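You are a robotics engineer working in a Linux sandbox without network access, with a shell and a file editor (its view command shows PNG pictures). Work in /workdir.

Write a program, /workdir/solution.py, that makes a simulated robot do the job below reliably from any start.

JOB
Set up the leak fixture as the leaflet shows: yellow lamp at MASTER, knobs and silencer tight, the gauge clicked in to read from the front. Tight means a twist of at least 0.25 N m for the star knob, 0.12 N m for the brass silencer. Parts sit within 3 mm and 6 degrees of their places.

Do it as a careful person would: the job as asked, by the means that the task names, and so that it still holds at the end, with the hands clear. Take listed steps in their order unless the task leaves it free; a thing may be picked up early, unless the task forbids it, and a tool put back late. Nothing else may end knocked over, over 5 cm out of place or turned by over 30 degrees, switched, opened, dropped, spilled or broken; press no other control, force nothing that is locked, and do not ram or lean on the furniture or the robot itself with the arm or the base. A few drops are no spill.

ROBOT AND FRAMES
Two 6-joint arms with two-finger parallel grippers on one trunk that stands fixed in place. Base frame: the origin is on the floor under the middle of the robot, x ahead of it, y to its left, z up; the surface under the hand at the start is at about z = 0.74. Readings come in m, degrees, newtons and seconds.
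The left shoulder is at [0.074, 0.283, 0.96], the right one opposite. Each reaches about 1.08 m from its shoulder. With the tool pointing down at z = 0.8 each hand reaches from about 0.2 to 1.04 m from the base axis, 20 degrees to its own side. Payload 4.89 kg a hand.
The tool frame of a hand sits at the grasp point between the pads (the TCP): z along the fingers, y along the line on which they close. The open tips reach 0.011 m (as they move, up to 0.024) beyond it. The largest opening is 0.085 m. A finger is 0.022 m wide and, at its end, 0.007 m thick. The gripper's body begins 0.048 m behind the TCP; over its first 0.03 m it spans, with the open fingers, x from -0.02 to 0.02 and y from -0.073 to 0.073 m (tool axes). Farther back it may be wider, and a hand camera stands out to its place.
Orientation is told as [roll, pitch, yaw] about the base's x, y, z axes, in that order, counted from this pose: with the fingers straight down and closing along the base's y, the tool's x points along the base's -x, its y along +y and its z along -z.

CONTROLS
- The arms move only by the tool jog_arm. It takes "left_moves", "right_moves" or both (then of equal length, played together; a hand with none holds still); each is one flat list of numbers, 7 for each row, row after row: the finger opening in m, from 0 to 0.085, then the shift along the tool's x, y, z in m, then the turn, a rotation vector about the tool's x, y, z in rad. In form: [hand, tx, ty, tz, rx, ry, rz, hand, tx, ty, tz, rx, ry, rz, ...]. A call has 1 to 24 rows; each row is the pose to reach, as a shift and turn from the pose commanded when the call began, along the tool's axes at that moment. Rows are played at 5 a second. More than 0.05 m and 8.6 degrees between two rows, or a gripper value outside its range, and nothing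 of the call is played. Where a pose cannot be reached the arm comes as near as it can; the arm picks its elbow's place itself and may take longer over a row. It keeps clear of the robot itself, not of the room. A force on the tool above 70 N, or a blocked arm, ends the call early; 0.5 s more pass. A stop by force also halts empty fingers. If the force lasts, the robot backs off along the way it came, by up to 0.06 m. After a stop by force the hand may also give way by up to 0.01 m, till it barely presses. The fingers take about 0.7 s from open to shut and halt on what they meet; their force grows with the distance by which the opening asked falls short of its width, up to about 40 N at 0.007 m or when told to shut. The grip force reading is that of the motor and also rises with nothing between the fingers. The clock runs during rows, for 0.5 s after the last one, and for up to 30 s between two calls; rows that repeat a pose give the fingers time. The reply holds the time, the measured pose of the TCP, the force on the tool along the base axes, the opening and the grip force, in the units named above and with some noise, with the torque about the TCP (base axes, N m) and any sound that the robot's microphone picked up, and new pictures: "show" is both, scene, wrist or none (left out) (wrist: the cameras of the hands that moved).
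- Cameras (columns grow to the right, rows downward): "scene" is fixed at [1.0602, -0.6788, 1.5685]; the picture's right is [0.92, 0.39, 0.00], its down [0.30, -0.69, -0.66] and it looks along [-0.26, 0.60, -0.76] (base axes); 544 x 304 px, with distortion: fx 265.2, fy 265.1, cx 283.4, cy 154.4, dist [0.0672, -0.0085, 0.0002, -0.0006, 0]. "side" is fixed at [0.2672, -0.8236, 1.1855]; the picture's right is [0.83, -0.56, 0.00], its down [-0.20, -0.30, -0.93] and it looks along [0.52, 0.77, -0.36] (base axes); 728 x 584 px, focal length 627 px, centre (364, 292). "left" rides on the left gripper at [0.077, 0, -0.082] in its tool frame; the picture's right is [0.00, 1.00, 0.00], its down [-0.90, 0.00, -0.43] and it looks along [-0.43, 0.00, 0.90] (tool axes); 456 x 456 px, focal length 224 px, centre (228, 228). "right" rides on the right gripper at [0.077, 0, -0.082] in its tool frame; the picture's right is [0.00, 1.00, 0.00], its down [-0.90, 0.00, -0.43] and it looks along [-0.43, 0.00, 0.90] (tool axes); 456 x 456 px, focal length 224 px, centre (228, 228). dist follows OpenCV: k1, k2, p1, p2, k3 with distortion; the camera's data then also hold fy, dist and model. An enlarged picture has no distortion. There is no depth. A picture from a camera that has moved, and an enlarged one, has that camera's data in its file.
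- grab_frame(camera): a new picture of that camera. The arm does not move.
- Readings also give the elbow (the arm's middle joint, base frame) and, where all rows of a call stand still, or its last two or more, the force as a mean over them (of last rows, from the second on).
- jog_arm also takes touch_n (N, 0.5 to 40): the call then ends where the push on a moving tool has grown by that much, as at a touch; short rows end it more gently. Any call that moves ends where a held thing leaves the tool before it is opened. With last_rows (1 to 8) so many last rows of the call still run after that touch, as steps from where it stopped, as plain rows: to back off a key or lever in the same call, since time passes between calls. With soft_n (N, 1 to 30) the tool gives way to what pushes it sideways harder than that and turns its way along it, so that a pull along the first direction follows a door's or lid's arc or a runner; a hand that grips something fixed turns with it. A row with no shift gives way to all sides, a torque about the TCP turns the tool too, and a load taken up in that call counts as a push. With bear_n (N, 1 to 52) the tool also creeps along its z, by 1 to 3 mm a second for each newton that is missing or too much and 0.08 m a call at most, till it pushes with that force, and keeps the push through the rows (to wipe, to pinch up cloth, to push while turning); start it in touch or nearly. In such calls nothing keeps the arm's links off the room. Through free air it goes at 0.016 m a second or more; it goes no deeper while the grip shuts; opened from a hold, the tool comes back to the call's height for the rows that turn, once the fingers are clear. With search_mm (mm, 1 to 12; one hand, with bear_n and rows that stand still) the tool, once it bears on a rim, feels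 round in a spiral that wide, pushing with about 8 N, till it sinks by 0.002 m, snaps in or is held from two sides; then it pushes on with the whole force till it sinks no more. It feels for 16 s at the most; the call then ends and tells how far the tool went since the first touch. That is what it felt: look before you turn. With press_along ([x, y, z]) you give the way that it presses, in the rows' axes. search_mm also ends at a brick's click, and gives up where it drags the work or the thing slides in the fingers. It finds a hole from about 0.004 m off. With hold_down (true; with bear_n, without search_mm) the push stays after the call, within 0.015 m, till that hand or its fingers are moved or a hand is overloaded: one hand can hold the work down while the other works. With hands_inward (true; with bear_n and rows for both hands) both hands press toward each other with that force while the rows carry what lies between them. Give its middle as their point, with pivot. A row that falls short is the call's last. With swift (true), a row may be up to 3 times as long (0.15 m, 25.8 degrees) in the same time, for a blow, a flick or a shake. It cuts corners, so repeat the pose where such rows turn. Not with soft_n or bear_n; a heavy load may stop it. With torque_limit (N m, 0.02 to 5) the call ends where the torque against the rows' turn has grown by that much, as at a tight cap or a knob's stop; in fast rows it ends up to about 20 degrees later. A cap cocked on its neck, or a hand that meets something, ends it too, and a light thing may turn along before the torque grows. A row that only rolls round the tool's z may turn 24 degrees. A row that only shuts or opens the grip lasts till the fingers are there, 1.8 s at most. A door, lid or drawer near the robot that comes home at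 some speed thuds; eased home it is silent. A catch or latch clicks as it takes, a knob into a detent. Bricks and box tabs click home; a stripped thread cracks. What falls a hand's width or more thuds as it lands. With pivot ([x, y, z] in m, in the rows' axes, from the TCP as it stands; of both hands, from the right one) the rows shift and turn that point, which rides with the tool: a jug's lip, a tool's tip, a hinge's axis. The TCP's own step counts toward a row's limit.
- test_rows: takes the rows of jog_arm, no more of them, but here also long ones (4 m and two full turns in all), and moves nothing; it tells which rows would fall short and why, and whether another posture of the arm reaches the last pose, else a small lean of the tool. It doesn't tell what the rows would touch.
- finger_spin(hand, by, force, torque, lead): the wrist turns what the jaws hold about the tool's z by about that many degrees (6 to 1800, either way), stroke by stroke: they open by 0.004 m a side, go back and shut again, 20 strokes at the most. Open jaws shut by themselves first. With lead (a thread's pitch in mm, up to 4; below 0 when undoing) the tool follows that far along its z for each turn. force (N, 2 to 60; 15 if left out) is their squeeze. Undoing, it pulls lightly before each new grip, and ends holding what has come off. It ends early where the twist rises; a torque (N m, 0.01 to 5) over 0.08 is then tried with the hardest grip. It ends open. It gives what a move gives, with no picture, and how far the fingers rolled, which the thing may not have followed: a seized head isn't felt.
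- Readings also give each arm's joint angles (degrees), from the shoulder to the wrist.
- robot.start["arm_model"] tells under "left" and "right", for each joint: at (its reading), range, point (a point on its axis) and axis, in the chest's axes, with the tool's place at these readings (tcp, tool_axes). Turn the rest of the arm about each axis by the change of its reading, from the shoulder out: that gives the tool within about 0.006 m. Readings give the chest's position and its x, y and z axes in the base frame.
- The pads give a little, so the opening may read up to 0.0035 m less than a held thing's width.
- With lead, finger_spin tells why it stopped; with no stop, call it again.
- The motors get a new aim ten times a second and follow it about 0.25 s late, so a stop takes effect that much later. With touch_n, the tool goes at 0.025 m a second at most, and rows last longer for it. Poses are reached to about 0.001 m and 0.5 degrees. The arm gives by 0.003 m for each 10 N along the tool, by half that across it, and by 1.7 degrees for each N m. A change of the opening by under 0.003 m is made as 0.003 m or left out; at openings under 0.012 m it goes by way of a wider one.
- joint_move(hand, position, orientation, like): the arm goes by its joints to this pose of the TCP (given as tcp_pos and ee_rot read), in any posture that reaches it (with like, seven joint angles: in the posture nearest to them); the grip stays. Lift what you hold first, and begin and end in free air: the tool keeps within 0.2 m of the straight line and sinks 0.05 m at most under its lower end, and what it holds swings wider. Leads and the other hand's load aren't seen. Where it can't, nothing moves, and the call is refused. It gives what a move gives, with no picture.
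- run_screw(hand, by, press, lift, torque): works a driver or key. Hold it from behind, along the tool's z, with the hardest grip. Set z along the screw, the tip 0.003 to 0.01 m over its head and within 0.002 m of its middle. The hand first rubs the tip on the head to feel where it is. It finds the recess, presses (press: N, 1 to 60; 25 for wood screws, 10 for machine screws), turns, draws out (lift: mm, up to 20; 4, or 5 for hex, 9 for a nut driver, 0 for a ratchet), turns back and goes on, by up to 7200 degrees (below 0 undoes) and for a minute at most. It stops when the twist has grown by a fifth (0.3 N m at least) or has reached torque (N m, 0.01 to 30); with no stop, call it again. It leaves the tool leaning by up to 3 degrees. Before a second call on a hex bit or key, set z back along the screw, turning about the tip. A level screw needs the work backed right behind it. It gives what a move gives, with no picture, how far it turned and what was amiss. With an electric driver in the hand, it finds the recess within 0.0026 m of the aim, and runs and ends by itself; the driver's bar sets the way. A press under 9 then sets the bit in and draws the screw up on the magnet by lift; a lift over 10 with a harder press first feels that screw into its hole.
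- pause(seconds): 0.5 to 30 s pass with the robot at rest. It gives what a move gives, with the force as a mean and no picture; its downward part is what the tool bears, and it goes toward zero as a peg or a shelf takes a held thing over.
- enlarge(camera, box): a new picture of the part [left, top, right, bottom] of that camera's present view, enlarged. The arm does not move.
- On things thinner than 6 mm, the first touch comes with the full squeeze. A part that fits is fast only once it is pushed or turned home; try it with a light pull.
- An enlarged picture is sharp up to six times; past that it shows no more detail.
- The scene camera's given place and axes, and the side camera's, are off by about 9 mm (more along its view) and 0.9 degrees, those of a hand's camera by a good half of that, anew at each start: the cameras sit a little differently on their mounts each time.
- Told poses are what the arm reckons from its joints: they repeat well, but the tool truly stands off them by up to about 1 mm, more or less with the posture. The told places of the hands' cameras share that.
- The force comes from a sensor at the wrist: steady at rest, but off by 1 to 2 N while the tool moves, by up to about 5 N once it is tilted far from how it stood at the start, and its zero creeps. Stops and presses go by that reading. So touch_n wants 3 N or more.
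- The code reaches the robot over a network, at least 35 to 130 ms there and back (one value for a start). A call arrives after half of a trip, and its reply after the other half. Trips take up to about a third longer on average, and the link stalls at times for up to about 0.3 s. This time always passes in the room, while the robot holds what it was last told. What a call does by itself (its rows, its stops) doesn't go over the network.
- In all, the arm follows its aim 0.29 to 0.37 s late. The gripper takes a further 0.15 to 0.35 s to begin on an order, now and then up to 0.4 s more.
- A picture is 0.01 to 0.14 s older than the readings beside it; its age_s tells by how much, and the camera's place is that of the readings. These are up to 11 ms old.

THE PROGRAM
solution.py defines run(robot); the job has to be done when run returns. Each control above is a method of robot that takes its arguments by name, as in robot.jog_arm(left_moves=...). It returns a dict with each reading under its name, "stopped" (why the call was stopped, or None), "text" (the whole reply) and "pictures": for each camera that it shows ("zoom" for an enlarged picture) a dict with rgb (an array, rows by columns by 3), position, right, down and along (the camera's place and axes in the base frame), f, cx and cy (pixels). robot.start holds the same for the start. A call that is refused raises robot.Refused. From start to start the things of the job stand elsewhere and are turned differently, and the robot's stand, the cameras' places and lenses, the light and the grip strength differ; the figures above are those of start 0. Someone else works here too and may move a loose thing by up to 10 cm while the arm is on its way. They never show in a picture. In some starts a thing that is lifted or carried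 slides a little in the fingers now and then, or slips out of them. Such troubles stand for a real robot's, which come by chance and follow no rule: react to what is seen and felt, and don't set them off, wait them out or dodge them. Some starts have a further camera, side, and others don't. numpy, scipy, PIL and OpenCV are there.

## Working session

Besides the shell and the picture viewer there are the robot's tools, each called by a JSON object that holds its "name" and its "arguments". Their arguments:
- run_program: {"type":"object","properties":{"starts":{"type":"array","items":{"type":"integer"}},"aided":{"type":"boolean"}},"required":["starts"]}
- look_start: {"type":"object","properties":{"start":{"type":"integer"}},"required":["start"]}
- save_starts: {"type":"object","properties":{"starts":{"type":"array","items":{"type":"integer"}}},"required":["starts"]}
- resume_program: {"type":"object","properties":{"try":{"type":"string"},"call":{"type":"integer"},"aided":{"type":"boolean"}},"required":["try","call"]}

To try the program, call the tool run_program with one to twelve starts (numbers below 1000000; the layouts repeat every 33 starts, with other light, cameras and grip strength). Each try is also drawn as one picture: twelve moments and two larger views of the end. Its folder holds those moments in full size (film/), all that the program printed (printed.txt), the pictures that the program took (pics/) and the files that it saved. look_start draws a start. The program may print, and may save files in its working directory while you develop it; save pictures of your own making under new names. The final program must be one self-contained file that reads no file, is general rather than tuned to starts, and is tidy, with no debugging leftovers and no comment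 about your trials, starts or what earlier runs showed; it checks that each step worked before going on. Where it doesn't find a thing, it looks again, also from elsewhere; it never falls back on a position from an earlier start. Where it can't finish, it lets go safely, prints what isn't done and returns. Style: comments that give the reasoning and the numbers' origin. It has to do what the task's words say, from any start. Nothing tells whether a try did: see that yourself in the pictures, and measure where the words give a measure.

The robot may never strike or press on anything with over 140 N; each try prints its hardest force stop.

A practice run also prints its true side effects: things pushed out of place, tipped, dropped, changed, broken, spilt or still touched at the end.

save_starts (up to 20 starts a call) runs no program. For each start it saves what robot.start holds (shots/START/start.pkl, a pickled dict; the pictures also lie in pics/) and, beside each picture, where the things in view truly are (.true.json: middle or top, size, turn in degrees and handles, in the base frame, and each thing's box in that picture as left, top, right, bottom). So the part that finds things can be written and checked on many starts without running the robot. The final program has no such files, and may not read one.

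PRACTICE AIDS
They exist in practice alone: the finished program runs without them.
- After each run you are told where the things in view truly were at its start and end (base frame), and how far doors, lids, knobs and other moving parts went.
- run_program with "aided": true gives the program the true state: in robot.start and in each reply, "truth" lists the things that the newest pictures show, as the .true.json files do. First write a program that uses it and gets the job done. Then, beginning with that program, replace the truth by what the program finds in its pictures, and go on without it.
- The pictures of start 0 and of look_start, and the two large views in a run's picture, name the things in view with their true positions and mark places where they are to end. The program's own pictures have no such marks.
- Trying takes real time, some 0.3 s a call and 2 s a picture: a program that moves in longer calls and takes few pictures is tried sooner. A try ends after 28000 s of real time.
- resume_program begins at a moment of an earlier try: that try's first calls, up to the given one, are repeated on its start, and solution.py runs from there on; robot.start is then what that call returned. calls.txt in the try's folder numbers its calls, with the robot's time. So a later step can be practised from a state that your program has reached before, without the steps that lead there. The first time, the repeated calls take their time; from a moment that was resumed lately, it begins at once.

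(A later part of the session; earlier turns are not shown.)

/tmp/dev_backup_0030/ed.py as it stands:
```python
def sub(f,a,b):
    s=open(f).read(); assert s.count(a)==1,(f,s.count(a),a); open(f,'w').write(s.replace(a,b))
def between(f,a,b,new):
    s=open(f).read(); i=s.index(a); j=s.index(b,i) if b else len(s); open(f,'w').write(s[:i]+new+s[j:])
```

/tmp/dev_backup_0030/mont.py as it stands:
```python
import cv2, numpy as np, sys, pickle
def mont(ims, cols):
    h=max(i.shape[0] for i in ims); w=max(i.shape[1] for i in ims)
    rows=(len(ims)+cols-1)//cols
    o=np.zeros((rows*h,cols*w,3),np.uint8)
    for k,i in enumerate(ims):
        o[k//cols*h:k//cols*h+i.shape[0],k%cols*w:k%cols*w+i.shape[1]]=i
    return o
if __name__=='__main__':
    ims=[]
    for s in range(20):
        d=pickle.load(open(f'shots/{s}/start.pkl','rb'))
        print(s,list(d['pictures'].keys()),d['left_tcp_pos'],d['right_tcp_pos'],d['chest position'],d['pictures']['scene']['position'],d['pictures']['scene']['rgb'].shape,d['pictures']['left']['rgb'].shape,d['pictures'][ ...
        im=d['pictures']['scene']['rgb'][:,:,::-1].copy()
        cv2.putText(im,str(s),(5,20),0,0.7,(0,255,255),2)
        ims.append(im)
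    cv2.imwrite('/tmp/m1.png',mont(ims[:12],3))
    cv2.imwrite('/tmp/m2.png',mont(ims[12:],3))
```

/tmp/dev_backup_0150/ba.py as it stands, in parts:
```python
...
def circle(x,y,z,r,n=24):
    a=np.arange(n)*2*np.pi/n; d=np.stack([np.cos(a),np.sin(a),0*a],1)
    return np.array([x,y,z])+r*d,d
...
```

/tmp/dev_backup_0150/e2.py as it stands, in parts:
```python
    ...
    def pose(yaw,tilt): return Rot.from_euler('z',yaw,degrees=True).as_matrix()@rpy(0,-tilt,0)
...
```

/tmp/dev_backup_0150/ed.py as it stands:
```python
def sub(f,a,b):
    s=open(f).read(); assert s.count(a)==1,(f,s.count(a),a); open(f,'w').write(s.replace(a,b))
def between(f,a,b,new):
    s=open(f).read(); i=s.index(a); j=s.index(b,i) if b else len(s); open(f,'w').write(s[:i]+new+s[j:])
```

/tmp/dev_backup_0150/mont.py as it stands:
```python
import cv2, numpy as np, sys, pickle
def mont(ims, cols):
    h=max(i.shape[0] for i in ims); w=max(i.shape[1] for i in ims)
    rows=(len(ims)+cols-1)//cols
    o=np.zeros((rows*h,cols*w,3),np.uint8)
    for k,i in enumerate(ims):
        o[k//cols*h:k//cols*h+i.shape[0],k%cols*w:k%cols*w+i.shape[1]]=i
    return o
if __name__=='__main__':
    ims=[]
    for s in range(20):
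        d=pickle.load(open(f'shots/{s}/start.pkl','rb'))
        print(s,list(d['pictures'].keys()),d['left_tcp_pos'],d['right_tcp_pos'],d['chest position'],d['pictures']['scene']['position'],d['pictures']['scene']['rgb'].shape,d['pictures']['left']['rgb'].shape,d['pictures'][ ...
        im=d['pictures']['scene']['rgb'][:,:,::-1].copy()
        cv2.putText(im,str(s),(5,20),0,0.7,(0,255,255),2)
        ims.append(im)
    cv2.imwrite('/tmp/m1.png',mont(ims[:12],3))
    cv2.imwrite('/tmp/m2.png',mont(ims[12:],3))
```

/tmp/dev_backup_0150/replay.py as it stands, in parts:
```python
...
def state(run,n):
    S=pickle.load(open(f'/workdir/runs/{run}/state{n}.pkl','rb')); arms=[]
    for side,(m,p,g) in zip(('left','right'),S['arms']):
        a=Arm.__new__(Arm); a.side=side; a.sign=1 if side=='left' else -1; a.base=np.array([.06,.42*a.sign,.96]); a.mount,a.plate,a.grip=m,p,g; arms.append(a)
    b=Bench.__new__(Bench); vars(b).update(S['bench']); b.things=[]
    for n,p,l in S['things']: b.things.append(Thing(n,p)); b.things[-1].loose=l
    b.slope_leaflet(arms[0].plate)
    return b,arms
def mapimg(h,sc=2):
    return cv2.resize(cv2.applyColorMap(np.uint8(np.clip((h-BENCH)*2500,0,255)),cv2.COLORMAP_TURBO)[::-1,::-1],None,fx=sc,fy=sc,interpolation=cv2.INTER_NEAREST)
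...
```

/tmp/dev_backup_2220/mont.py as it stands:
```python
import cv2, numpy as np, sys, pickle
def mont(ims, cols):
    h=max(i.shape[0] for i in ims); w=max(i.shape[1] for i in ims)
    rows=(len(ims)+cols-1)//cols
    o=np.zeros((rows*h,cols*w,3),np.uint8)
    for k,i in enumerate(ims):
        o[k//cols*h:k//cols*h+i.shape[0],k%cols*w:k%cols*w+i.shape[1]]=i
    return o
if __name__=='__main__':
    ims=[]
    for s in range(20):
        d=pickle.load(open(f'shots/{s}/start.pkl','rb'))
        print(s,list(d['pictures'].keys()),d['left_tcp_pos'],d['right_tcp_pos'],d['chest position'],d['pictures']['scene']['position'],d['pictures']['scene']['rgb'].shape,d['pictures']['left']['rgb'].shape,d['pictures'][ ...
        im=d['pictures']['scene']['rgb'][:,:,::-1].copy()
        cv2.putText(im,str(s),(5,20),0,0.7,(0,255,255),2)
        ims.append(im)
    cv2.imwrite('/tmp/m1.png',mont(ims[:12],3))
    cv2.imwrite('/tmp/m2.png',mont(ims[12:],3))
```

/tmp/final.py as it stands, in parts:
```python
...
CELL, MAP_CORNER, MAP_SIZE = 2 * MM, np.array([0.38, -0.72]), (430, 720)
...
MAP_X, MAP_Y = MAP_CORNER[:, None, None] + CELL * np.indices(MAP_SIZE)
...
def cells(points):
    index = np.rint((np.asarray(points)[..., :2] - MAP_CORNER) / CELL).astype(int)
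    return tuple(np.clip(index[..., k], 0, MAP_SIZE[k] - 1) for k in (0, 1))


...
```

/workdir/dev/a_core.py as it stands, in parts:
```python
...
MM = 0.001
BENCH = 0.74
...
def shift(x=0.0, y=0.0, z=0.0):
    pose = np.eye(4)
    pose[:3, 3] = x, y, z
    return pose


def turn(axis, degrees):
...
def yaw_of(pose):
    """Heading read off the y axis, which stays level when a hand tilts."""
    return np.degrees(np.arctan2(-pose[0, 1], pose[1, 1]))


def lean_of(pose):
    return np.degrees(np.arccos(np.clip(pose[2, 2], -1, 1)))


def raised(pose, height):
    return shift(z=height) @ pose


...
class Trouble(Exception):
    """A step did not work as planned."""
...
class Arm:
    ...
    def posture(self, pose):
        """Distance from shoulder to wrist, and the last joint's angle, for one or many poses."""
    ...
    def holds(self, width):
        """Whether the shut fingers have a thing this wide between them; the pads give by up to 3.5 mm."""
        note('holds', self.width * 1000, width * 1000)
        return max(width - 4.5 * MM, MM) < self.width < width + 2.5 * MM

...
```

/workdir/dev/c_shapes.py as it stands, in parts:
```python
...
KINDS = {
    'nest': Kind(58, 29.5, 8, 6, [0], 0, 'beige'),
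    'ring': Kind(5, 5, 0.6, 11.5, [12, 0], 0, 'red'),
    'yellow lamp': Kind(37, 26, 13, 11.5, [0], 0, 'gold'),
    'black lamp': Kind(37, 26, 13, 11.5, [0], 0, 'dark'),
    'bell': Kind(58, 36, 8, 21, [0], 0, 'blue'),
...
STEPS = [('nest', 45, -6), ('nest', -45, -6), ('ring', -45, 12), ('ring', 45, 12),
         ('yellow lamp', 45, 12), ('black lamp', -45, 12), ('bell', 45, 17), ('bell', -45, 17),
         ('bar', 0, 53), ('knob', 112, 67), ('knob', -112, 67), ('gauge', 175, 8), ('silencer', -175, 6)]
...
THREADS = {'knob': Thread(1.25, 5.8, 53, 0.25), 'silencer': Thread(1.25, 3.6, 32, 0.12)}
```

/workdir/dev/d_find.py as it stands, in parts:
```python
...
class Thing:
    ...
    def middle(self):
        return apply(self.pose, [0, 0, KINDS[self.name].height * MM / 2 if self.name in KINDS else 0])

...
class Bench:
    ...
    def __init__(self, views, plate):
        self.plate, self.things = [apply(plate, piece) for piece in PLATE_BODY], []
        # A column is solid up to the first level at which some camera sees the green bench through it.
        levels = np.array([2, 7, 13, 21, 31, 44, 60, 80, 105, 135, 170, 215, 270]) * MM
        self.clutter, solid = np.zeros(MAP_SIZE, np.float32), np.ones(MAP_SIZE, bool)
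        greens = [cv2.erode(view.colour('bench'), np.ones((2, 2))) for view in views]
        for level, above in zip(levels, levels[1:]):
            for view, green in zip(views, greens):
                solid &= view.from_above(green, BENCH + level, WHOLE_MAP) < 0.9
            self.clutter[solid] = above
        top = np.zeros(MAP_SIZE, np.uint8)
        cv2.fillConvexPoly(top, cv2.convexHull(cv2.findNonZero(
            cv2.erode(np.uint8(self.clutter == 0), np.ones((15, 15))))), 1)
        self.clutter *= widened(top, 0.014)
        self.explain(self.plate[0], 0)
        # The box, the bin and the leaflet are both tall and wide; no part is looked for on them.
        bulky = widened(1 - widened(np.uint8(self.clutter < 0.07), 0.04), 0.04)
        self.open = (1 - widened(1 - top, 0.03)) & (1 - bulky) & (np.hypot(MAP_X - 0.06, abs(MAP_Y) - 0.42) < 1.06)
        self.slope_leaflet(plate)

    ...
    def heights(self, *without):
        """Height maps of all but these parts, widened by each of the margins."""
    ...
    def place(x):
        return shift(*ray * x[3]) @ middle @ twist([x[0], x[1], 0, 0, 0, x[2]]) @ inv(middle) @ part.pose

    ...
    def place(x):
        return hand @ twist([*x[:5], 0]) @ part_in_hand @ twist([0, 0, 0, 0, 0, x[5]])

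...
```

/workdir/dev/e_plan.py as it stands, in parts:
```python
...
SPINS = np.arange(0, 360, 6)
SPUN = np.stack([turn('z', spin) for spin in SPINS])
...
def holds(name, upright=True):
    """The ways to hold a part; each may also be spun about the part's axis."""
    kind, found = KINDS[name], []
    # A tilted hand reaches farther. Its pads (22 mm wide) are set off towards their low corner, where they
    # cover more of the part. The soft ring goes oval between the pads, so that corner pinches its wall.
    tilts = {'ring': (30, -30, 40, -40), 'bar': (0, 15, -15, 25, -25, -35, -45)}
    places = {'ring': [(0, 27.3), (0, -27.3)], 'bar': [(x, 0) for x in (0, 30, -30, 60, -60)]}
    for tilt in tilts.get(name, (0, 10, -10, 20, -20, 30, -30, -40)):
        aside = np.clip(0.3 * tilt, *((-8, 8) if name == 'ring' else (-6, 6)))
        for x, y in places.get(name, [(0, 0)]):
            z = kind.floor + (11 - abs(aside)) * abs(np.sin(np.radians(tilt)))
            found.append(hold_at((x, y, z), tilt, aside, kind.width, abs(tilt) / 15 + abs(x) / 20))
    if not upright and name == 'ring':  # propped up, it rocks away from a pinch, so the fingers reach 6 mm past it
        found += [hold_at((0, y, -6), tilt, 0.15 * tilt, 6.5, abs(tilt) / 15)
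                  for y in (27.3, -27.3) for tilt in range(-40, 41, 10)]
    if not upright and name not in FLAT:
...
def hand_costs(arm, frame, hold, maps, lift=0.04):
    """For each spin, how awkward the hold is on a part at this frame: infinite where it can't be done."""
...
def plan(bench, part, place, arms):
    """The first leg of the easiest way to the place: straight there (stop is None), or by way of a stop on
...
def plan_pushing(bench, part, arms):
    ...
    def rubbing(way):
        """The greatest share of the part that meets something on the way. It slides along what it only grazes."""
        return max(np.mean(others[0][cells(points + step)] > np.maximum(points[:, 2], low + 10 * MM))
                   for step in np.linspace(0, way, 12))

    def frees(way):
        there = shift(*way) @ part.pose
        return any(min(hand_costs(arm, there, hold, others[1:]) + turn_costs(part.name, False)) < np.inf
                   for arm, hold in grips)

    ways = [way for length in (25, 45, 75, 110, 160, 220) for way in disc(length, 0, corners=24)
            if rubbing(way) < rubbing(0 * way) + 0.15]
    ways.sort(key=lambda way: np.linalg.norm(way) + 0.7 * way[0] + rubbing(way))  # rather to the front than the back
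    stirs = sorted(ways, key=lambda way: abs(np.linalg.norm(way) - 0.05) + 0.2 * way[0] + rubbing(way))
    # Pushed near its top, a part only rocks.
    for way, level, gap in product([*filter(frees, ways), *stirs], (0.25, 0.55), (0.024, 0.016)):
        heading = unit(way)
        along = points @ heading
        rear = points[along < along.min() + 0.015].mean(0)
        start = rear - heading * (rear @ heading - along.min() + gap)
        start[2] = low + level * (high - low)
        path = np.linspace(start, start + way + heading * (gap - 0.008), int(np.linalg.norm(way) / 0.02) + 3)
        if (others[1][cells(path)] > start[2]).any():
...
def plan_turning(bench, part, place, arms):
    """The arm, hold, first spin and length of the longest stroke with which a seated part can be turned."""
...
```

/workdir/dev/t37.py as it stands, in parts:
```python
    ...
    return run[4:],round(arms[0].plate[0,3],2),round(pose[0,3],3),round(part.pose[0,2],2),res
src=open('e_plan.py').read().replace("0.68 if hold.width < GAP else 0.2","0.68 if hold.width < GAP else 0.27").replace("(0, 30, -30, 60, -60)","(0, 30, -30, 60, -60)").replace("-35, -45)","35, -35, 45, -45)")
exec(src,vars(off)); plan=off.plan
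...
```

View /workdir/runs/046_start23/film.png

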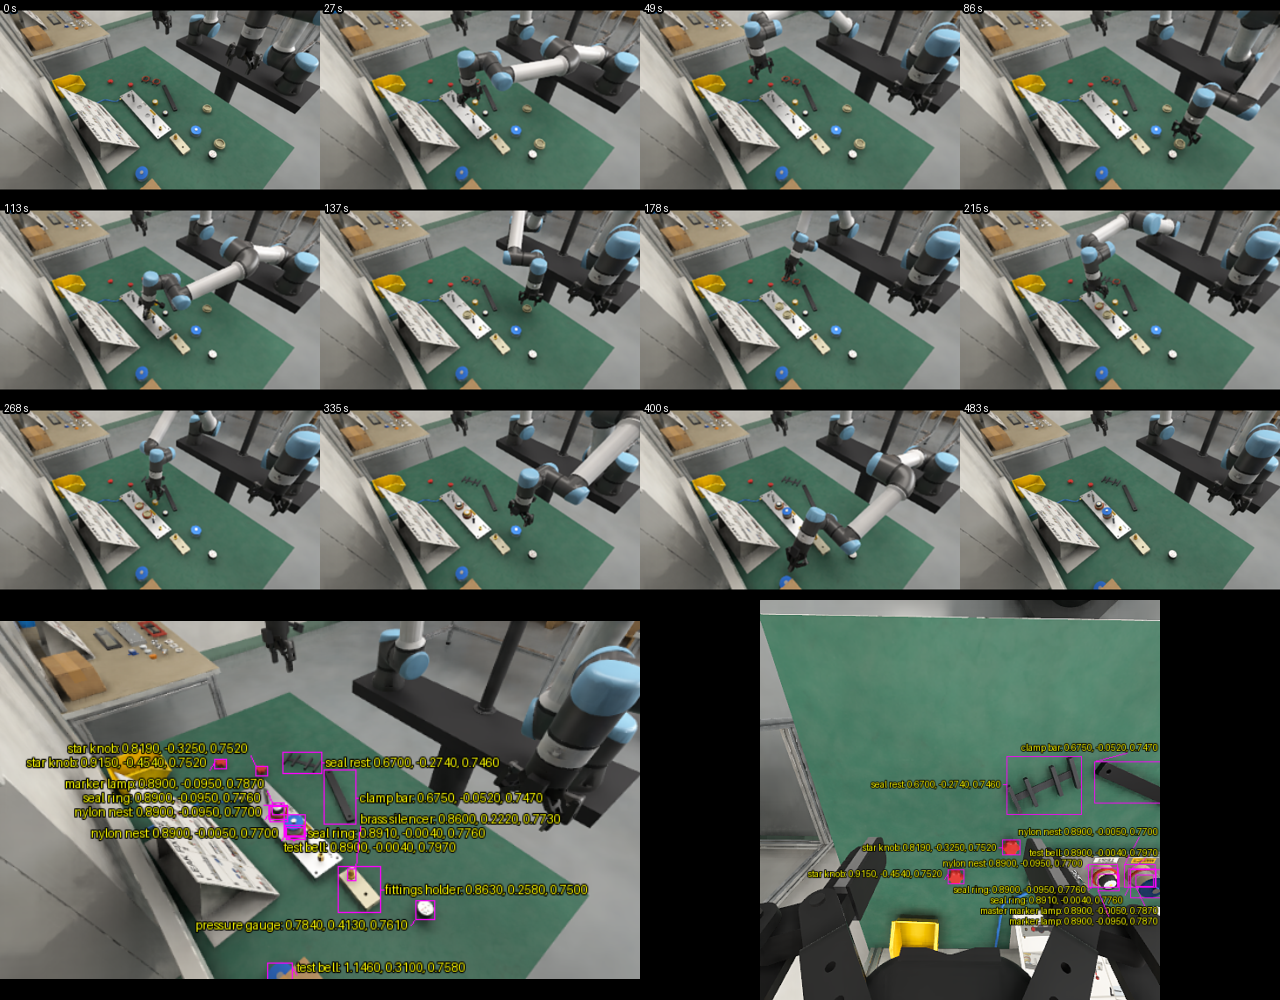

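```bash
cd /workdir/dev; cat > /tmp/x.py <<'P'
def _fit(self, name, place): raise Trouble('survey only')
P
./mk /tmp/x.py; cat replay.py; python3 - <<'P'
import sys
from mont import mont
import cv2
names='228_left 229_zoom 238_left 239_zoom 248_left 249_zoom'.split()
ims=[]
for n in names:
    im=cv2.resize(cv2.imread(f'../runs/046_start23/pics/{n}.png'),(456,456)); cv2.putText(im,n,(5,20),0,0.7,(0,255,255),2); ims.append(im)
cv2.imwrite('/tmp/a.png',mont(ims[::2]+ims[1::2],3))
P
```

```text
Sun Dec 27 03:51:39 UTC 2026
"""pairs the close-ups of a run with its log lines"""
from off import *
import off,re
np.set_printoptions(suppress=True,linewidth=200,precision=1)
def records(run):
    D=f'/workdir/runs/{run}'
    S=pickle.load(open(sorted(glob.glob(D+'/state*.pkl'))[0],'rb'))
    A={}
    for side,(m,p,g) in zip(('left','right'),S['arms']): A[side]=FakeArm(side); A[side].mount,A[side].plate=m,p
    out=[]
    for f in sorted(glob.glob(D+'/fit*.pkl')):
        r=pickle.load(open(f,'rb')); v=View.__new__(View); vars(v).update(r['view']); v.rgb=np.float32(v.rgb); v.arm=A[r['side']]; v.layers={}; v.id=run[-3:]+'/'+os.path.basename(f)[3:-4]
        r['v']=v; out.append(types.SimpleNamespace(**r))
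    return out
def state(run,n):
    S=pickle.load(open(f'/workdir/runs/{run}/state{n}.pkl','rb')); arms=[]
    for side,(m,p,g) in zip(('left','right'),S['arms']):
        a=Arm.__new__(Arm); a.side=side; a.sign=1 if side=='left' else -1; a.base=np.array([.06,.42*a.sign,.96]); a.mount,a.plate,a.grip=m,p,g; arms.append(a)
    b=Bench.__new__(Bench); vars(b).update(S['bench']); b.things=[]
    for n,p,l in S['things']: b.things.append(Thing(n,p)); b.things[-1].loose=l
    b.slope_leaflet(arms[0].plate)
    return b,arms
def mapimg(h,sc=2):
    return cv2.resize(cv2.applyColorMap(np.uint8(np.clip((h-BENCH)*2500,0,255)),cv2.COLORMAP_TURBO)[::-1,::-1],None,fx=sc,fy=sc,interpolation=cv2.INTER_NEAREST)
def exams(pattern):
    out=[]
    for f in sorted(glob.glob(f'/workdir/runs/{pattern}/exam*.pkl')):
        r=pickle.load(open(f,'rb')); a=FakeArm(r['side']); a.mount=r['mount']; vs=[]
        for d in r['views']:
            v=View.__new__(View); vars(v).update(d); v.rgb=np.float32(v.rgb); v.arm=a; v.layers={}; v.id=f.split('/')[-2][-7:].replace('start','s')+'/'+os.path.basename(f)[4:-4]; vs.append(v)
        r['views']=vs; r['id']=vs[0].id; out.append(types.SimpleNamespace(**r))
    return out
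def sheet(ims,cols,size,out='/tmp/a.png'): cv2.imwrite(out,mont([cv2.resize(i,(size,size),interpolation=cv2.INTER_AREA) for i in ims],cols))
```

{"name": "run_program", "arguments": {"starts": [23], "aided": true}}

```text
start 23: the program ran to its end; ended at 75 s after 36 calls; force stops 0; side effects: none; picture: runs/047_start23/film.png
truly, at the start (base frame, m): nylon nest middle [0.56, 0.19, 0.755], turned 102.0 degrees; seal ring middle [0.649, -0.234, 0.754], turned -62.0 degrees; master marker lamp middle [0.783, -0.07, 0.753], turned 31.0 degrees; test bell middle [1.105, 0.259, 0.758], turned -50.0 degrees; nylon nest middle [0.698, 0.396, 0.755], turned 137.0 degrees; seal ring middle [0.691, -0.314, 0.754], turned -62.0 degrees; marker lamp middle [0.789, 0.046, 0.753], turned 78.0 degrees; test bell middle [0.739, 0.261, 0.758], turned -13.0 degrees; clamp bar middle [0.675, -0.052, 0.747], turned 69.0 degrees; star knob middle [0.819, -0.325, 0.752], turned 2.0 degrees; star knob middle [0.915, -0.454, 0.752], turned 1.0 degrees; pressure gauge middle [0.784, 0.413, 0.761], turned 126.0 degrees; brass silencer middle [0.86, 0.222, 0.773], turned -94.0 degrees; seal rest middle [0.67, -0.274, 0.746], turned -62.0 degrees
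truly, at the end (base frame, m): nylon nest middle [0.56, 0.19, 0.755], turned 102.0 degrees; seal ring middle [0.649, -0.234, 0.754], turned -62.0 degrees; master marker lamp middle [0.783, -0.07, 0.753], turned 31.0 degrees; test bell middle [1.105, 0.259, 0.758], turned -50.0 degrees; nylon nest middle [0.698, 0.396, 0.755], turned 137.0 degrees; seal ring middle [0.691, -0.314, 0.754], turned -62.0 degrees; marker lamp middle [0.789, 0.046, 0.753], turned 78.0 degrees; test bell middle [0.739, 0.261, 0.758], turned -13.0 degrees; clamp bar middle [0.675, -0.052, 0.747], turned 69.0 degrees; star knob middle [0.819, -0.325, 0.752], turned 2.0 degrees; star knob middle [0.915, -0.454, 0.752], turned 1.0 degrees; pressure gauge middle [0.784, 0.413, 0.761], turned 126.0 degrees; brass silencer middle [0.86, 0.222, 0.773], turned -94.0 degrees; seal rest middle [0.67, -0.274, 0.746], turned -62.0 degrees; fittings holder middle [0.863, 0.258, 0.75], turned -94.0 degrees
[29.6] plate left [ 0.8904 -0.0493  0.7618] 0.14 [-2.4 -1.7 -6.  -8.8  2.8 -0.7] 1.28 0.81 
[58.9] plate right [ 0.89   -0.0502  0.7617] -0.03 [ 2.8 -0.9 -4.   0.4  2.1 -9.2] 1.33 0.81 
[63.3] found bar [ 0.674 -0.052  0.74 ] 1.03 
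[63.3] found bell [0.738 0.262 0.74 ] 1.03 
[63.3] found bell [1.108 0.262 0.74 ] 0.94 
[63.3] found ring [ 0.648 -0.234  0.752] 1.10 
[63.3] found ring [ 0.692 -0.314  0.752] 1.10 
[63.3] found knob [ 0.91  -0.452  0.74 ] 1.03 
[63.3] found knob [ 0.816 -0.324  0.74 ] 1.02 
[63.3] found yellow lamp [ 0.784 -0.07   0.74 ] 1.10 
[63.3] found holder [0.862 0.258 0.74 ] 1.13 
[63.3] found black lamp [0.79  0.046 0.74 ] 1.15 
[63.3] found nest [0.558 0.19  0.74 ] 1.04 
[63.3] found nest [0.696 0.398 0.74 ] 1.04 
[63.3] found gauge [0.784 0.416 0.746] 0.90 
[63.3] found silencer [0.86  0.224 0.754] 1.10 
[63.3] ===== nest 45 
STATE 0 call 34
Stopped: survey only. Not done: nest, nest, ring, ring, yellow lamp, black lamp, bell, bell, bar, knob, knob, gauge, silencer
```

View /tmp/a.png

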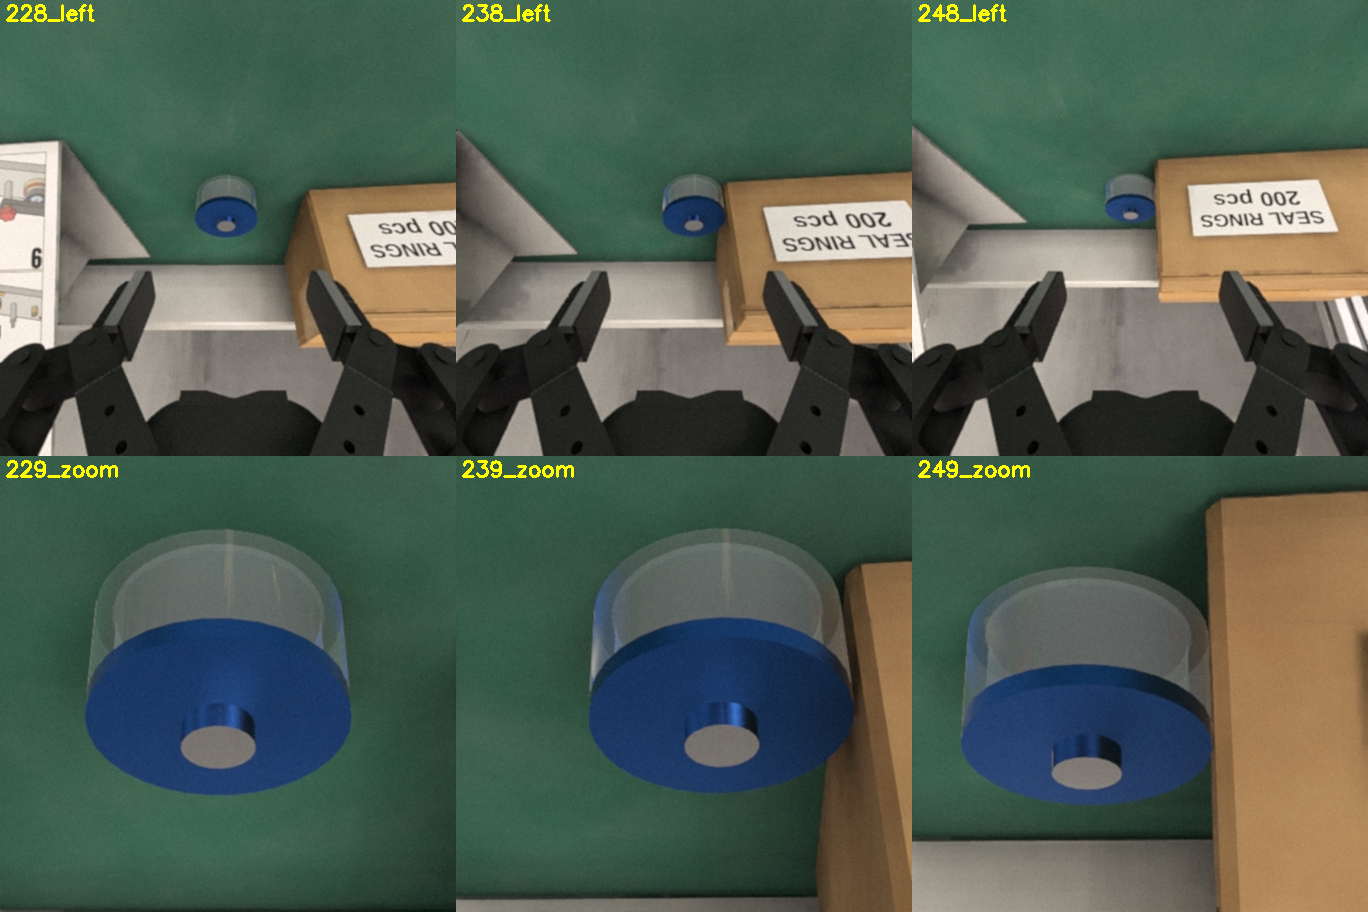

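```bash
cd /workdir/dev; cat off.py | head -20; sed -i 's/^    b.slope_leaflet(arms\[0\].plate)/    if run < "038": b.slope_leaflet(arms[0].plate)/' replay.py; cat > t40.py <<'P'
from replay import *
b,arms=state('047_start23',0)
bell=max((t for t in b.things if t.name=='bell'),key=lambda t:t.pose[0,3]); bell.pose=shift(1.105,0.259,BENCH)
maps=b.heights(bell)
im=mapimg(maps[0],2)
r,c=cells(bell.middle()); cv2.circle(im,(2*(MAP_SIZE[1]-1-int(c)),2*(MAP_SIZE[0]-1-int(r))),29,(255,255,255),1); cv2.imwrite('/tmp/a.png',im)
flat=[np.full(MAP_SIZE,BENCH,np.float32)]*4
for h in holds('bell'):
    poses=bell.pose@SPUN@h.pose; s,roll=arms[0].posture(raised(poses,0.04))
    c=hand_costs(arms[0],bell.pose,h,maps); c0=hand_costs(arms[0],bell.pose,h,flat)
    print(round(180-lean_of(h.pose)),'min stretch',round(s.min(),4),'reachable spins',SPINS[c0<np.inf],'with map',SPINS[c<np.inf])
print(plan(b,bell,shift(0,-.045,.017),arms))
P
python3 t40.py
```

```text
"""offline helpers"""
import json,glob,os,sys,pickle,types
for f in ('a_core','b_see','c_shapes','d_find','e_plan'): exec(open('/workdir/dev/'+f+'.py').read())
from mont import mont
note=print
class FakeArm:
    def __init__(s,side,mount=None): s.side=side; s.mount=np.eye(4) if mount is None else twist(mount); s.width=0.085
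def load(f,arm,width=0.085):
    d=json.load(open(f[:-4]+'.json')); d={k:(np.array(v) if isinstance(v,list) else v) for k,v in d.items()}
    d['rgb']=cv2.imread(f)[:,:,::-1].copy()
    arm.width=width; arm.pose=np.eye(4); v=View(d,arm); v.hand=v.told@inv(CAMERA); v.id=os.path.basename(f)[:-4]
    return v
def loadrun(D,arms):
    V={};arm=None
    for f in sorted(glob.glob(D+'/pics/*.png')):
        b=os.path.basename(f)
        if b.startswith('000') or 'scene' in b or 'side' in b: continue
        if 'left' in b: arm='left'
        if 'right' in b: arm='right'
        V[int(b[:3])]=load(f,arms[arm])
0 min stretch 0.953 reachable spins [] with map []
10 min stretch 0.9103 reachable spins [] with map []
10 min stretch 0.9103 reachable spins [] with map []
20 min stretch 0.8714 reachable spins [] with map []
20 min stretch 0.8714 reachable spins [] with map []
30 min stretch 0.8355 reachable spins [] with map []
30 min stretch 0.8355 reachable spins [] with map []
40 min stretch 0.8074 reachable spins [] with map []
Leg(cost=np.float64(inf), arm=<off.Arm object at 0x7fb8caf970e0>, grip=array([[-1.,  0.,  0., -0.],
       [ 0.,  1.,  0.,  0.],
       [-0.,  0., -1.,  0.],
       [ 0.,  0.,  0.,  1.]]), width=0.058, stop=None)
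```

View /tmp/a.png

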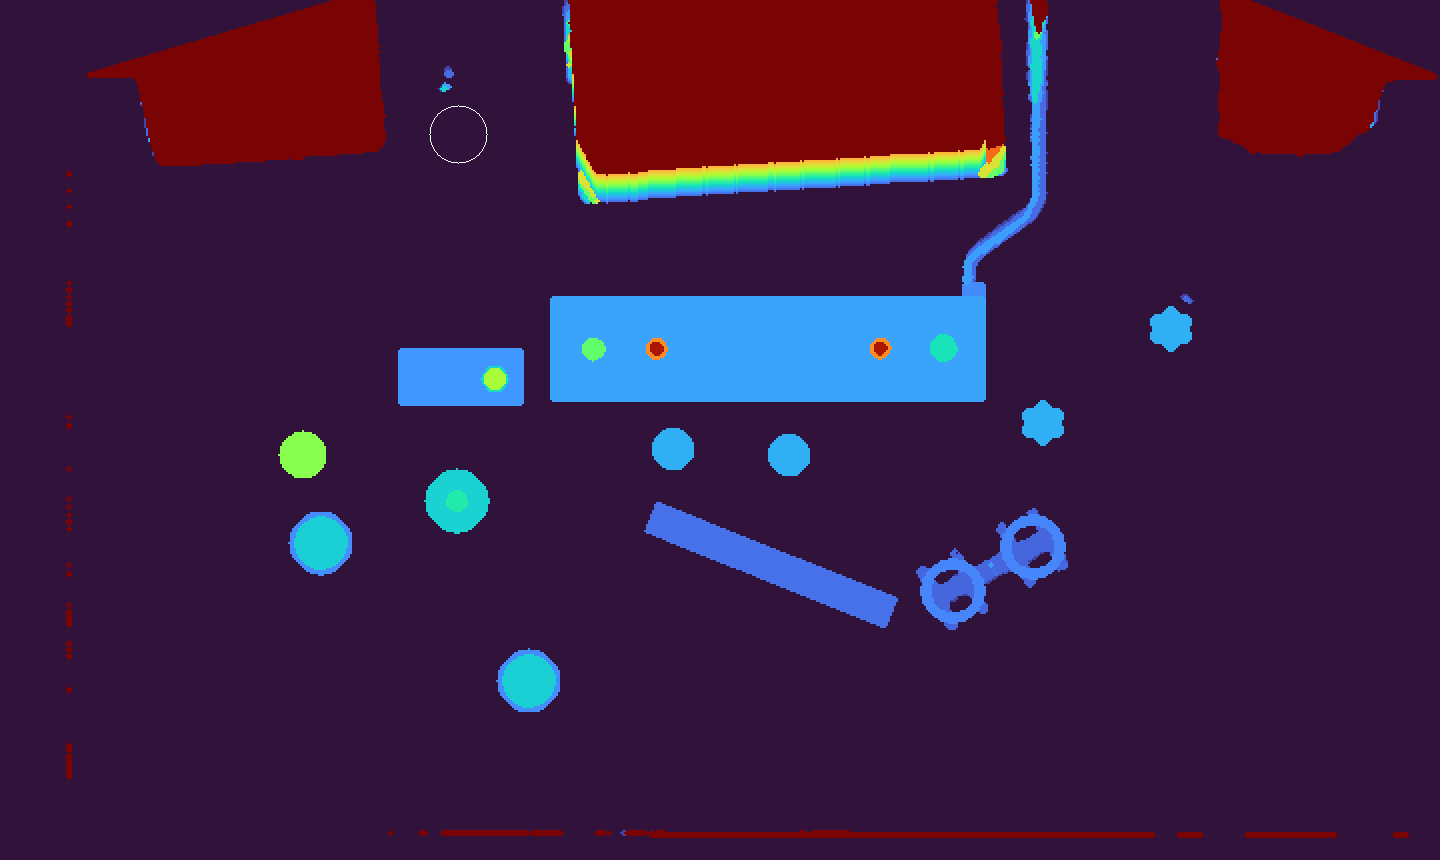

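```bash
cd /workdir/dev; cat > t41.py <<'P'
from replay import *
b,arms=state('047_start23',0)
flat=[np.full(MAP_SIZE,BENCH,np.float32)]*4
for name in KINDS:
    out=[]
    for y in (0.26,0.42,0.6):
        best=None
        for x in np.arange(1.0,1.24,0.01):
            pose=shift(x,y,BENCH)@turn('z',90)
            c=[(hand_costs(arms[0],pose,h,flat).min(),h) for h in holds(name)]
            m,h=min(c,key=lambda e:e[0])
            if m<np.inf:
                k=hand_costs(arms[0],pose,h,flat).argmin(); g=pose@SPUN[k]@h.pose
                best=f'y={y}: x<={x:.2f} (lean {180-lean_of(g):.0f} yaw {yaw_of(g):.0f})'
        out.append(best)
    print(name,out)
P
echo before; python3 t41.py; python3 - <<'P'
from ed import *
sub('e_plan.py', "tilts.get(name, (0, 10, -10, 20, -20, 30, -30, -40))", "tilts.get(name, (0, 10, -10, 20, -20, 30, -30, 38, -40, 45, -48, -56))")
sub('e_plan.py', "{'ring': (30, -30, 40, -40), ", "{'ring': (30, -30, 40, -40, -50), ")
P
echo after; python3 t41.py; python3 t40.py | tail -22
```

```text
before
nest ['y=0.26: x<=1.10 (lean 40 yaw 156)', 'y=0.42: x<=1.11 (lean 40 yaw 168)', 'y=0.6: x<=1.10 (lean 40 yaw 174)']
ring ['y=0.26: x<=1.11 (lean 40 yaw -18)', 'y=0.42: x<=1.12 (lean 40 yaw -12)', 'y=0.6: x<=1.11 (lean 40 yaw -0)']
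yellow lamp ['y=0.26: x<=1.10 (lean 40 yaw 156)', 'y=0.42: x<=1.12 (lean 40 yaw 168)', 'y=0.6: x<=1.10 (lean 40 yaw 174)']
black lamp ['y=0.26: x<=1.10 (lean 40 yaw 156)', 'y=0.42: x<=1.12 (lean 40 yaw 168)', 'y=0.6: x<=1.10 (lean 40 yaw 174)']
bell ['y=0.26: x<=1.10 (lean 40 yaw 156)', 'y=0.42: x<=1.11 (lean 40 yaw 168)', 'y=0.6: x<=1.10 (lean 40 yaw 174)']
bar ['y=0.26: x<=1.17 (lean 45 yaw 156)', 'y=0.42: x<=1.19 (lean 45 yaw 168)', 'y=0.6: x<=1.17 (lean 45 yaw 174)']
knob ['y=0.26: x<=1.10 (lean 40 yaw 156)', 'y=0.42: x<=1.12 (lean 40 yaw 168)', 'y=0.6: x<=1.10 (lean 40 yaw 174)']
gauge ['y=0.26: x<=1.10 (lean 40 yaw 156)', 'y=0.42: x<=1.12 (lean 40 yaw 168)', 'y=0.6: x<=1.10 (lean 40 yaw 174)']
silencer ['y=0.26: x<=1.10 (lean 40 yaw 156)', 'y=0.42: x<=1.12 (lean 40 yaw 168)', 'y=0.6: x<=1.10 (lean 40 yaw 174)']
after
nest ['y=0.26: x<=1.12 (lean 56 yaw 156)', 'y=0.42: x<=1.13 (lean 45 yaw -0)', 'y=0.6: x<=1.12 (lean 56 yaw 174)']
ring ['y=0.26: x<=1.13 (lean 50 yaw 156)', 'y=0.42: x<=1.14 (lean 50 yaw 162)', 'y=0.6: x<=1.12 (lean 50 yaw 174)']
yellow lamp ['y=0.26: x<=1.13 (lean 56 yaw 156)', 'y=0.42: x<=1.14 (lean 56 yaw 162)', 'y=0.6: x<=1.12 (lean 56 yaw 174)']
black lamp ['y=0.26: x<=1.13 (lean 56 yaw 156)', 'y=0.42: x<=1.14 (lean 56 yaw 162)', 'y=0.6: x<=1.12 (lean 56 yaw 174)']
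bell ['y=0.26: x<=1.12 (lean 56 yaw 156)', 'y=0.42: x<=1.13 (lean 45 yaw -0)', 'y=0.6: x<=1.12 (lean 56 yaw 174)']
bar ['y=0.26: x<=1.17 (lean 45 yaw 156)', 'y=0.42: x<=1.19 (lean 45 yaw 168)', 'y=0.6: x<=1.17 (lean 45 yaw 174)']
knob ['y=0.26: x<=1.13 (lean 56 yaw 156)', 'y=0.42: x<=1.14 (lean 56 yaw 162)', 'y=0.6: x<=1.12 (lean 56 yaw 174)']
gauge ['y=0.26: x<=1.13 (lean 56 yaw 156)', 'y=0.42: x<=1.14 (lean 56 yaw 162)', 'y=0.6: x<=1.12 (lean 56 yaw 174)']
silencer ['y=0.26: x<=1.13 (lean 56 yaw 156)', 'y=0.42: x<=1.14 (lean 56 yaw 162)', 'y=0.6: x<=1.12 (lean 56 yaw 174)']
0 min stretch 0.953 reachable spins [] with map []
10 min stretch 0.9103 reachable spins [] with map []
10 min stretch 0.9103 reachable spins [] with map []
20 min stretch 0.8714 reachable spins [] with map []
20 min stretch 0.8714 reachable spins [] with map []
30 min stretch 0.8355 reachable spins [] with map []
30 min stretch 0.8355 reachable spins [] with map []
38 min stretch 0.8123 reachable spins [] with map []
40 min stretch 0.8074 reachable spins [] with map []
45 min stretch 0.7969 reachable spins [  0   6  12 330 336 342 348 354] with map [  0   6  12 342 348 354]
48 min stretch 0.7918 reachable spins [144 150 156] with map []
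56 min stretch 0.7832 reachable spins [138 144 150 156] with map []
Leg(cost=np.float64(13.316018224276267), arm=<off.Arm object at 0x7f7fbc4b30e0>, grip=array([[-0.7, -0.1,  0.7, -0. ],
       [-0.1,  1. ,  0.1, -0. ],
       [-0.7,  0. , -0.7,  0. ],
       [ 0. ,  0. ,  0. ,  1. ]]), width=0.058, stop=None)
```

```bash
cd /workdir/dev; python3 - <<'P'
from ed import *
sub('d_find.py', "abs(MAP_Y) - 0.42) < 1.06)", "abs(MAP_Y) - 0.42) < 1.12)")
sub('e_plan.py', """    stirs = sorted(ways, key=lambda way: abs(np.linalg.norm(way) - 0.05) + 0.2 * way[0] + rubbing(way))
""", """    stirs = [way for way in ways if way[0] < MM]  # never towards the back, where the hands reach least
    stirs.sort(key=lambda way: abs(np.linalg.norm(way) - 0.05) + 0.2 * way[0] + rubbing(way))
""")
sub('e_plan.py', """    # A tilted hand reaches farther. Its pads (22 mm wide) are set off towards their low corner, where they
    # cover more of the part. The soft ring goes oval between the pads, so that corner pinches its wall.
""", """    # A tilted hand reaches farther; past 45 degrees its camera has to be on top to clear the bench.
    # Its pads (22 mm wide) are set off towards their low corner, where they cover more of the part.
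    # The soft ring goes oval between the pads, so that corner pinches its wall.
""")
P
cat > t42.py <<'P'
# do the added holds change the plans for the ordinary layouts?
from replay import *
import time
new=holds
def old(name,upright=True):
    return [h for h in new(name,upright) if name=='bar' or not upright or round(180-lean_of(h.pose)) not in (38,45,48,56,50)]
for run in ('044_start33','044_start36','040_start14','044_start67','047_start23'):
    for n,(name,y,z) in enumerate(STEPS):
        if not os.path.exists(f'/workdir/runs/{run}/state{n}.pkl'): continue
        b,arms=state(run,n); place=shift(0,y*MM,z*MM)@turn('z',90 if name=='bar' else 0)
        part=max([t for t in b.things if t.name==name and t.loose],key=lambda p:p.pose[1,3]*place[1,3])
        out=[]
        for f in (old,new):
            globals()['holds']=f; t=time.time(); l=plan(b,part,place,arms); d=f'{l.cost:.1f} {l.arm.side} lean {180-lean_of(part.pose@l.grip):.0f} yaw {yaw_of(part.pose@l.grip):.0f} {l.stop is not None}'
            if name in THREADS: a,h,first,span=plan_turning(b,part,place,arms); d+=f' | turn {a.side} {180-lean_of(h.pose):.0f} {span}'
            out.append(d)
        if out[0]!=out[1]: print(run,name,y,out)
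print('done', round(time.time()-t,1))
P
python3 t42.py; echo "ATTEMPTS = 4" > /tmp/x.py; ./mk /tmp/x.py
```

```text
done 0.3
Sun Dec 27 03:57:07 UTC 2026
```

```bash
cd /workdir; ls; ls dev; md5sum solution.py; wc -l solution.py; cat dev/mk dev/mkfinal; ls runs | tail -8
```

```text
__pycache__
dev
pics
runs
shots
solution.py
start0
a_core.py
b_see.py
ba.py
ba0.json
ba1.json
ba2.py
ba3.py
ba4.py
behind.py
c_shapes.py
d_find.py
drop.py
drop2.py
e1.py
e2.py
e3.py
e_plan.py
ed.py
f_job.py
fast.py
lib0.py
m.py
mk
mkfinal
mont.py
mount0.pkl
odd
odd2
off.py
ortho.py
probe.py
r.py
replay.py
t1.py
t10.py
t11.py
t12.py
t13.py
t14.py
t15.py
t16.py
t17.py
t18.py
t19.py
t2.py
t20.py
t21.py
t22.py
t23.py
t24.py
t25.py
t26.py
t27.py
t28.py
t29.py
t3.py
t30.py
t31.py
t32.py
t33.py
t34.py
t35.py
t36.py
t37.py
t38.py
t39.py
t4.py
t40.py
t41.py
t42.py
t5.py
t6.py
t7.py
t8.py
t9.py
vt.py
x1.py
x2.py
x3.py
x4.py
x5.py
x6.py
x7.py
x_common.py
z_dev.py
3cef8a32c33fc3be7cee965a48c4289c  solution.py
1776 solution.py
#!/bin/bash
cd /workdir/dev; cat a_core.py b_see.py c_shapes.py d_find.py e_plan.py f_job.py z_dev.py $1 > ../solution.py; python3 -m pyflakes ../solution.py 2>/dev/null || python3 -m py_compile ../solution.py; date
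#!/bin/bash
cd /workdir/dev; out=${1:-../solution.py}
cat a_core.py b_see.py c_shapes.py d_find.py e_plan.py f_job.py | grep -v '^ *note(\|^ *log(self, reply)' | python3 -c "
import re,sys
s=re.sub(r'\n+(# -{20,})', r'\n\n\n\1', sys.stdin.read())
sys.stdout.write(s.rstrip()+'\n')" > $out
python3 -m py_compile $out; wc -l $out; md5sum $out; date
044_start67
045_start66
046_start20
046_start21
046_start22
046_start23
046_start24
047_start23
```

```bash
cd /workdir; ls -la runs/047_start23 | head -20; cat runs/047_start23/printed.txt | tail -60; tail -3 runs/047_start23/calls.txt; cat dev/odd
```

```text
total 3020
drwxr-xr-x  4 agent agent    4096 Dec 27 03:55 .
drwxr-xr-x 86 agent agent    4096 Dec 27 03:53 ..
-rw-r--r--  1 agent agent     681 Jan  1  1970 calls.txt
drwxr-xr-x  2 agent agent    4096 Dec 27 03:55 film
-rw-r--r--  1 agent agent 1409228 Jan  1  1970 film.png
drwxr-xr-x  2 agent agent    4096 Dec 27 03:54 pics
-rw-r--r--  1 agent agent    1003 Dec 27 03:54 printed.txt
-rw-r--r--  1 agent agent   92350 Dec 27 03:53 solution.py
-rw-r--r--  1 agent agent 1557248 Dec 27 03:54 state0.pkl
[29.6] plate left [ 0.8904 -0.0493  0.7618] 0.14 [-2.4 -1.7 -6.  -8.8  2.8 -0.7] 1.28 0.81 
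[58.9] plate right [ 0.89   -0.0502  0.7617] -0.03 [ 2.8 -0.9 -4.   0.4  2.1 -9.2] 1.33 0.81 
[63.3] found bar [ 0.674 -0.052  0.74 ] 1.03 
[63.3] found bell [0.738 0.262 0.74 ] 1.03 
[63.3] found bell [1.108 0.262 0.74 ] 0.94 
[63.3] found ring [ 0.648 -0.234  0.752] 1.10 
[63.3] found ring [ 0.692 -0.314  0.752] 1.10 
[63.3] found knob [ 0.91  -0.452  0.74 ] 1.03 
[63.3] found knob [ 0.816 -0.324  0.74 ] 1.02 
[63.3] found yellow lamp [ 0.784 -0.07   0.74 ] 1.10 
[63.3] found holder [0.862 0.258 0.74 ] 1.13 
[63.3] found black lamp [0.79  0.046 0.74 ] 1.15 
[63.3] found nest [0.558 0.19  0.74 ] 1.04 
[63.3] found nest [0.696 0.398 0.74 ] 1.04 
[63.3] found gauge [0.784 0.416 0.746] 0.90 
[63.3] found silencer [0.86  0.224 0.754] 1.10 
[63.3] ===== nest 45 
STATE 0 call 34
Stopped: survey only. Not done: nest, nest, ring, ring, yellow lamp, black lamp, bell, bell, bar, knob, knob, gauge, silencer
34 63.3 s jog_arm
35 73.2 s jog_arm
36 75.2 s jog_arm
#!/bin/bash
# the unusual lines of runs
for r in "$@"; do echo "#### $r"; python3 - $r <<'P'
import sys,re
for l in open(sys.argv[1]+'/printed.txt'):
    l=l.rstrip(); w=l.split()
    show=False
    if not l.startswith(('[','   [','STATE')): show=True
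    if re.search(r'\] (moved|hunt|holds|plate|turning|creep|pull False)',l): show=True
    if 'heard=' in l and 'heard=None' not in l and 'heard=snap' not in l: show=True
    if l.startswith('   [') and not re.search('changed by as much|stop= heard|torque grew',l): show=True
    m=re.search(r'\] in hand .*\] ([\d.]+) ([\d.]+) ([\d.]+) ',l)
    if m and (float(m[2])<.45 or float(m[3])>1.5) and ' ring ' not in l: show=True
    m=re.search(r'truth-believed \[(.*)\] yaw \S+ tilt (\d+)',l)
    if m and ' inspect ' not in l and (max(abs(float(x)) for x in m[1].split())>2.6 or int(m[2])>2) and ' ring ' not in l: show=True
    if m and ' inspect ' in l and (max(abs(float(x)) for x in m[1].split())>12 or int(m[2])>2): show=True
    m=re.search(r'\] (inspect|hover) .* ([\d.]+) (\||$)',l)
    if m and float(m[2])<.65: show=True
    m=re.search(r'\] check .*\] ([\d.]+) (\S+) ([\d.]+)',l)
    if m and (float(m[1])<.6 or float(m[3])>2): show=True
    m=re.search(r'\] pressed (\S+)',l)
    if m and abs(float(m[1]))>1.5: show=True
    if re.search(r'\] leg .* True',l): show=True
    if show: print(l[:200])
P
done
```

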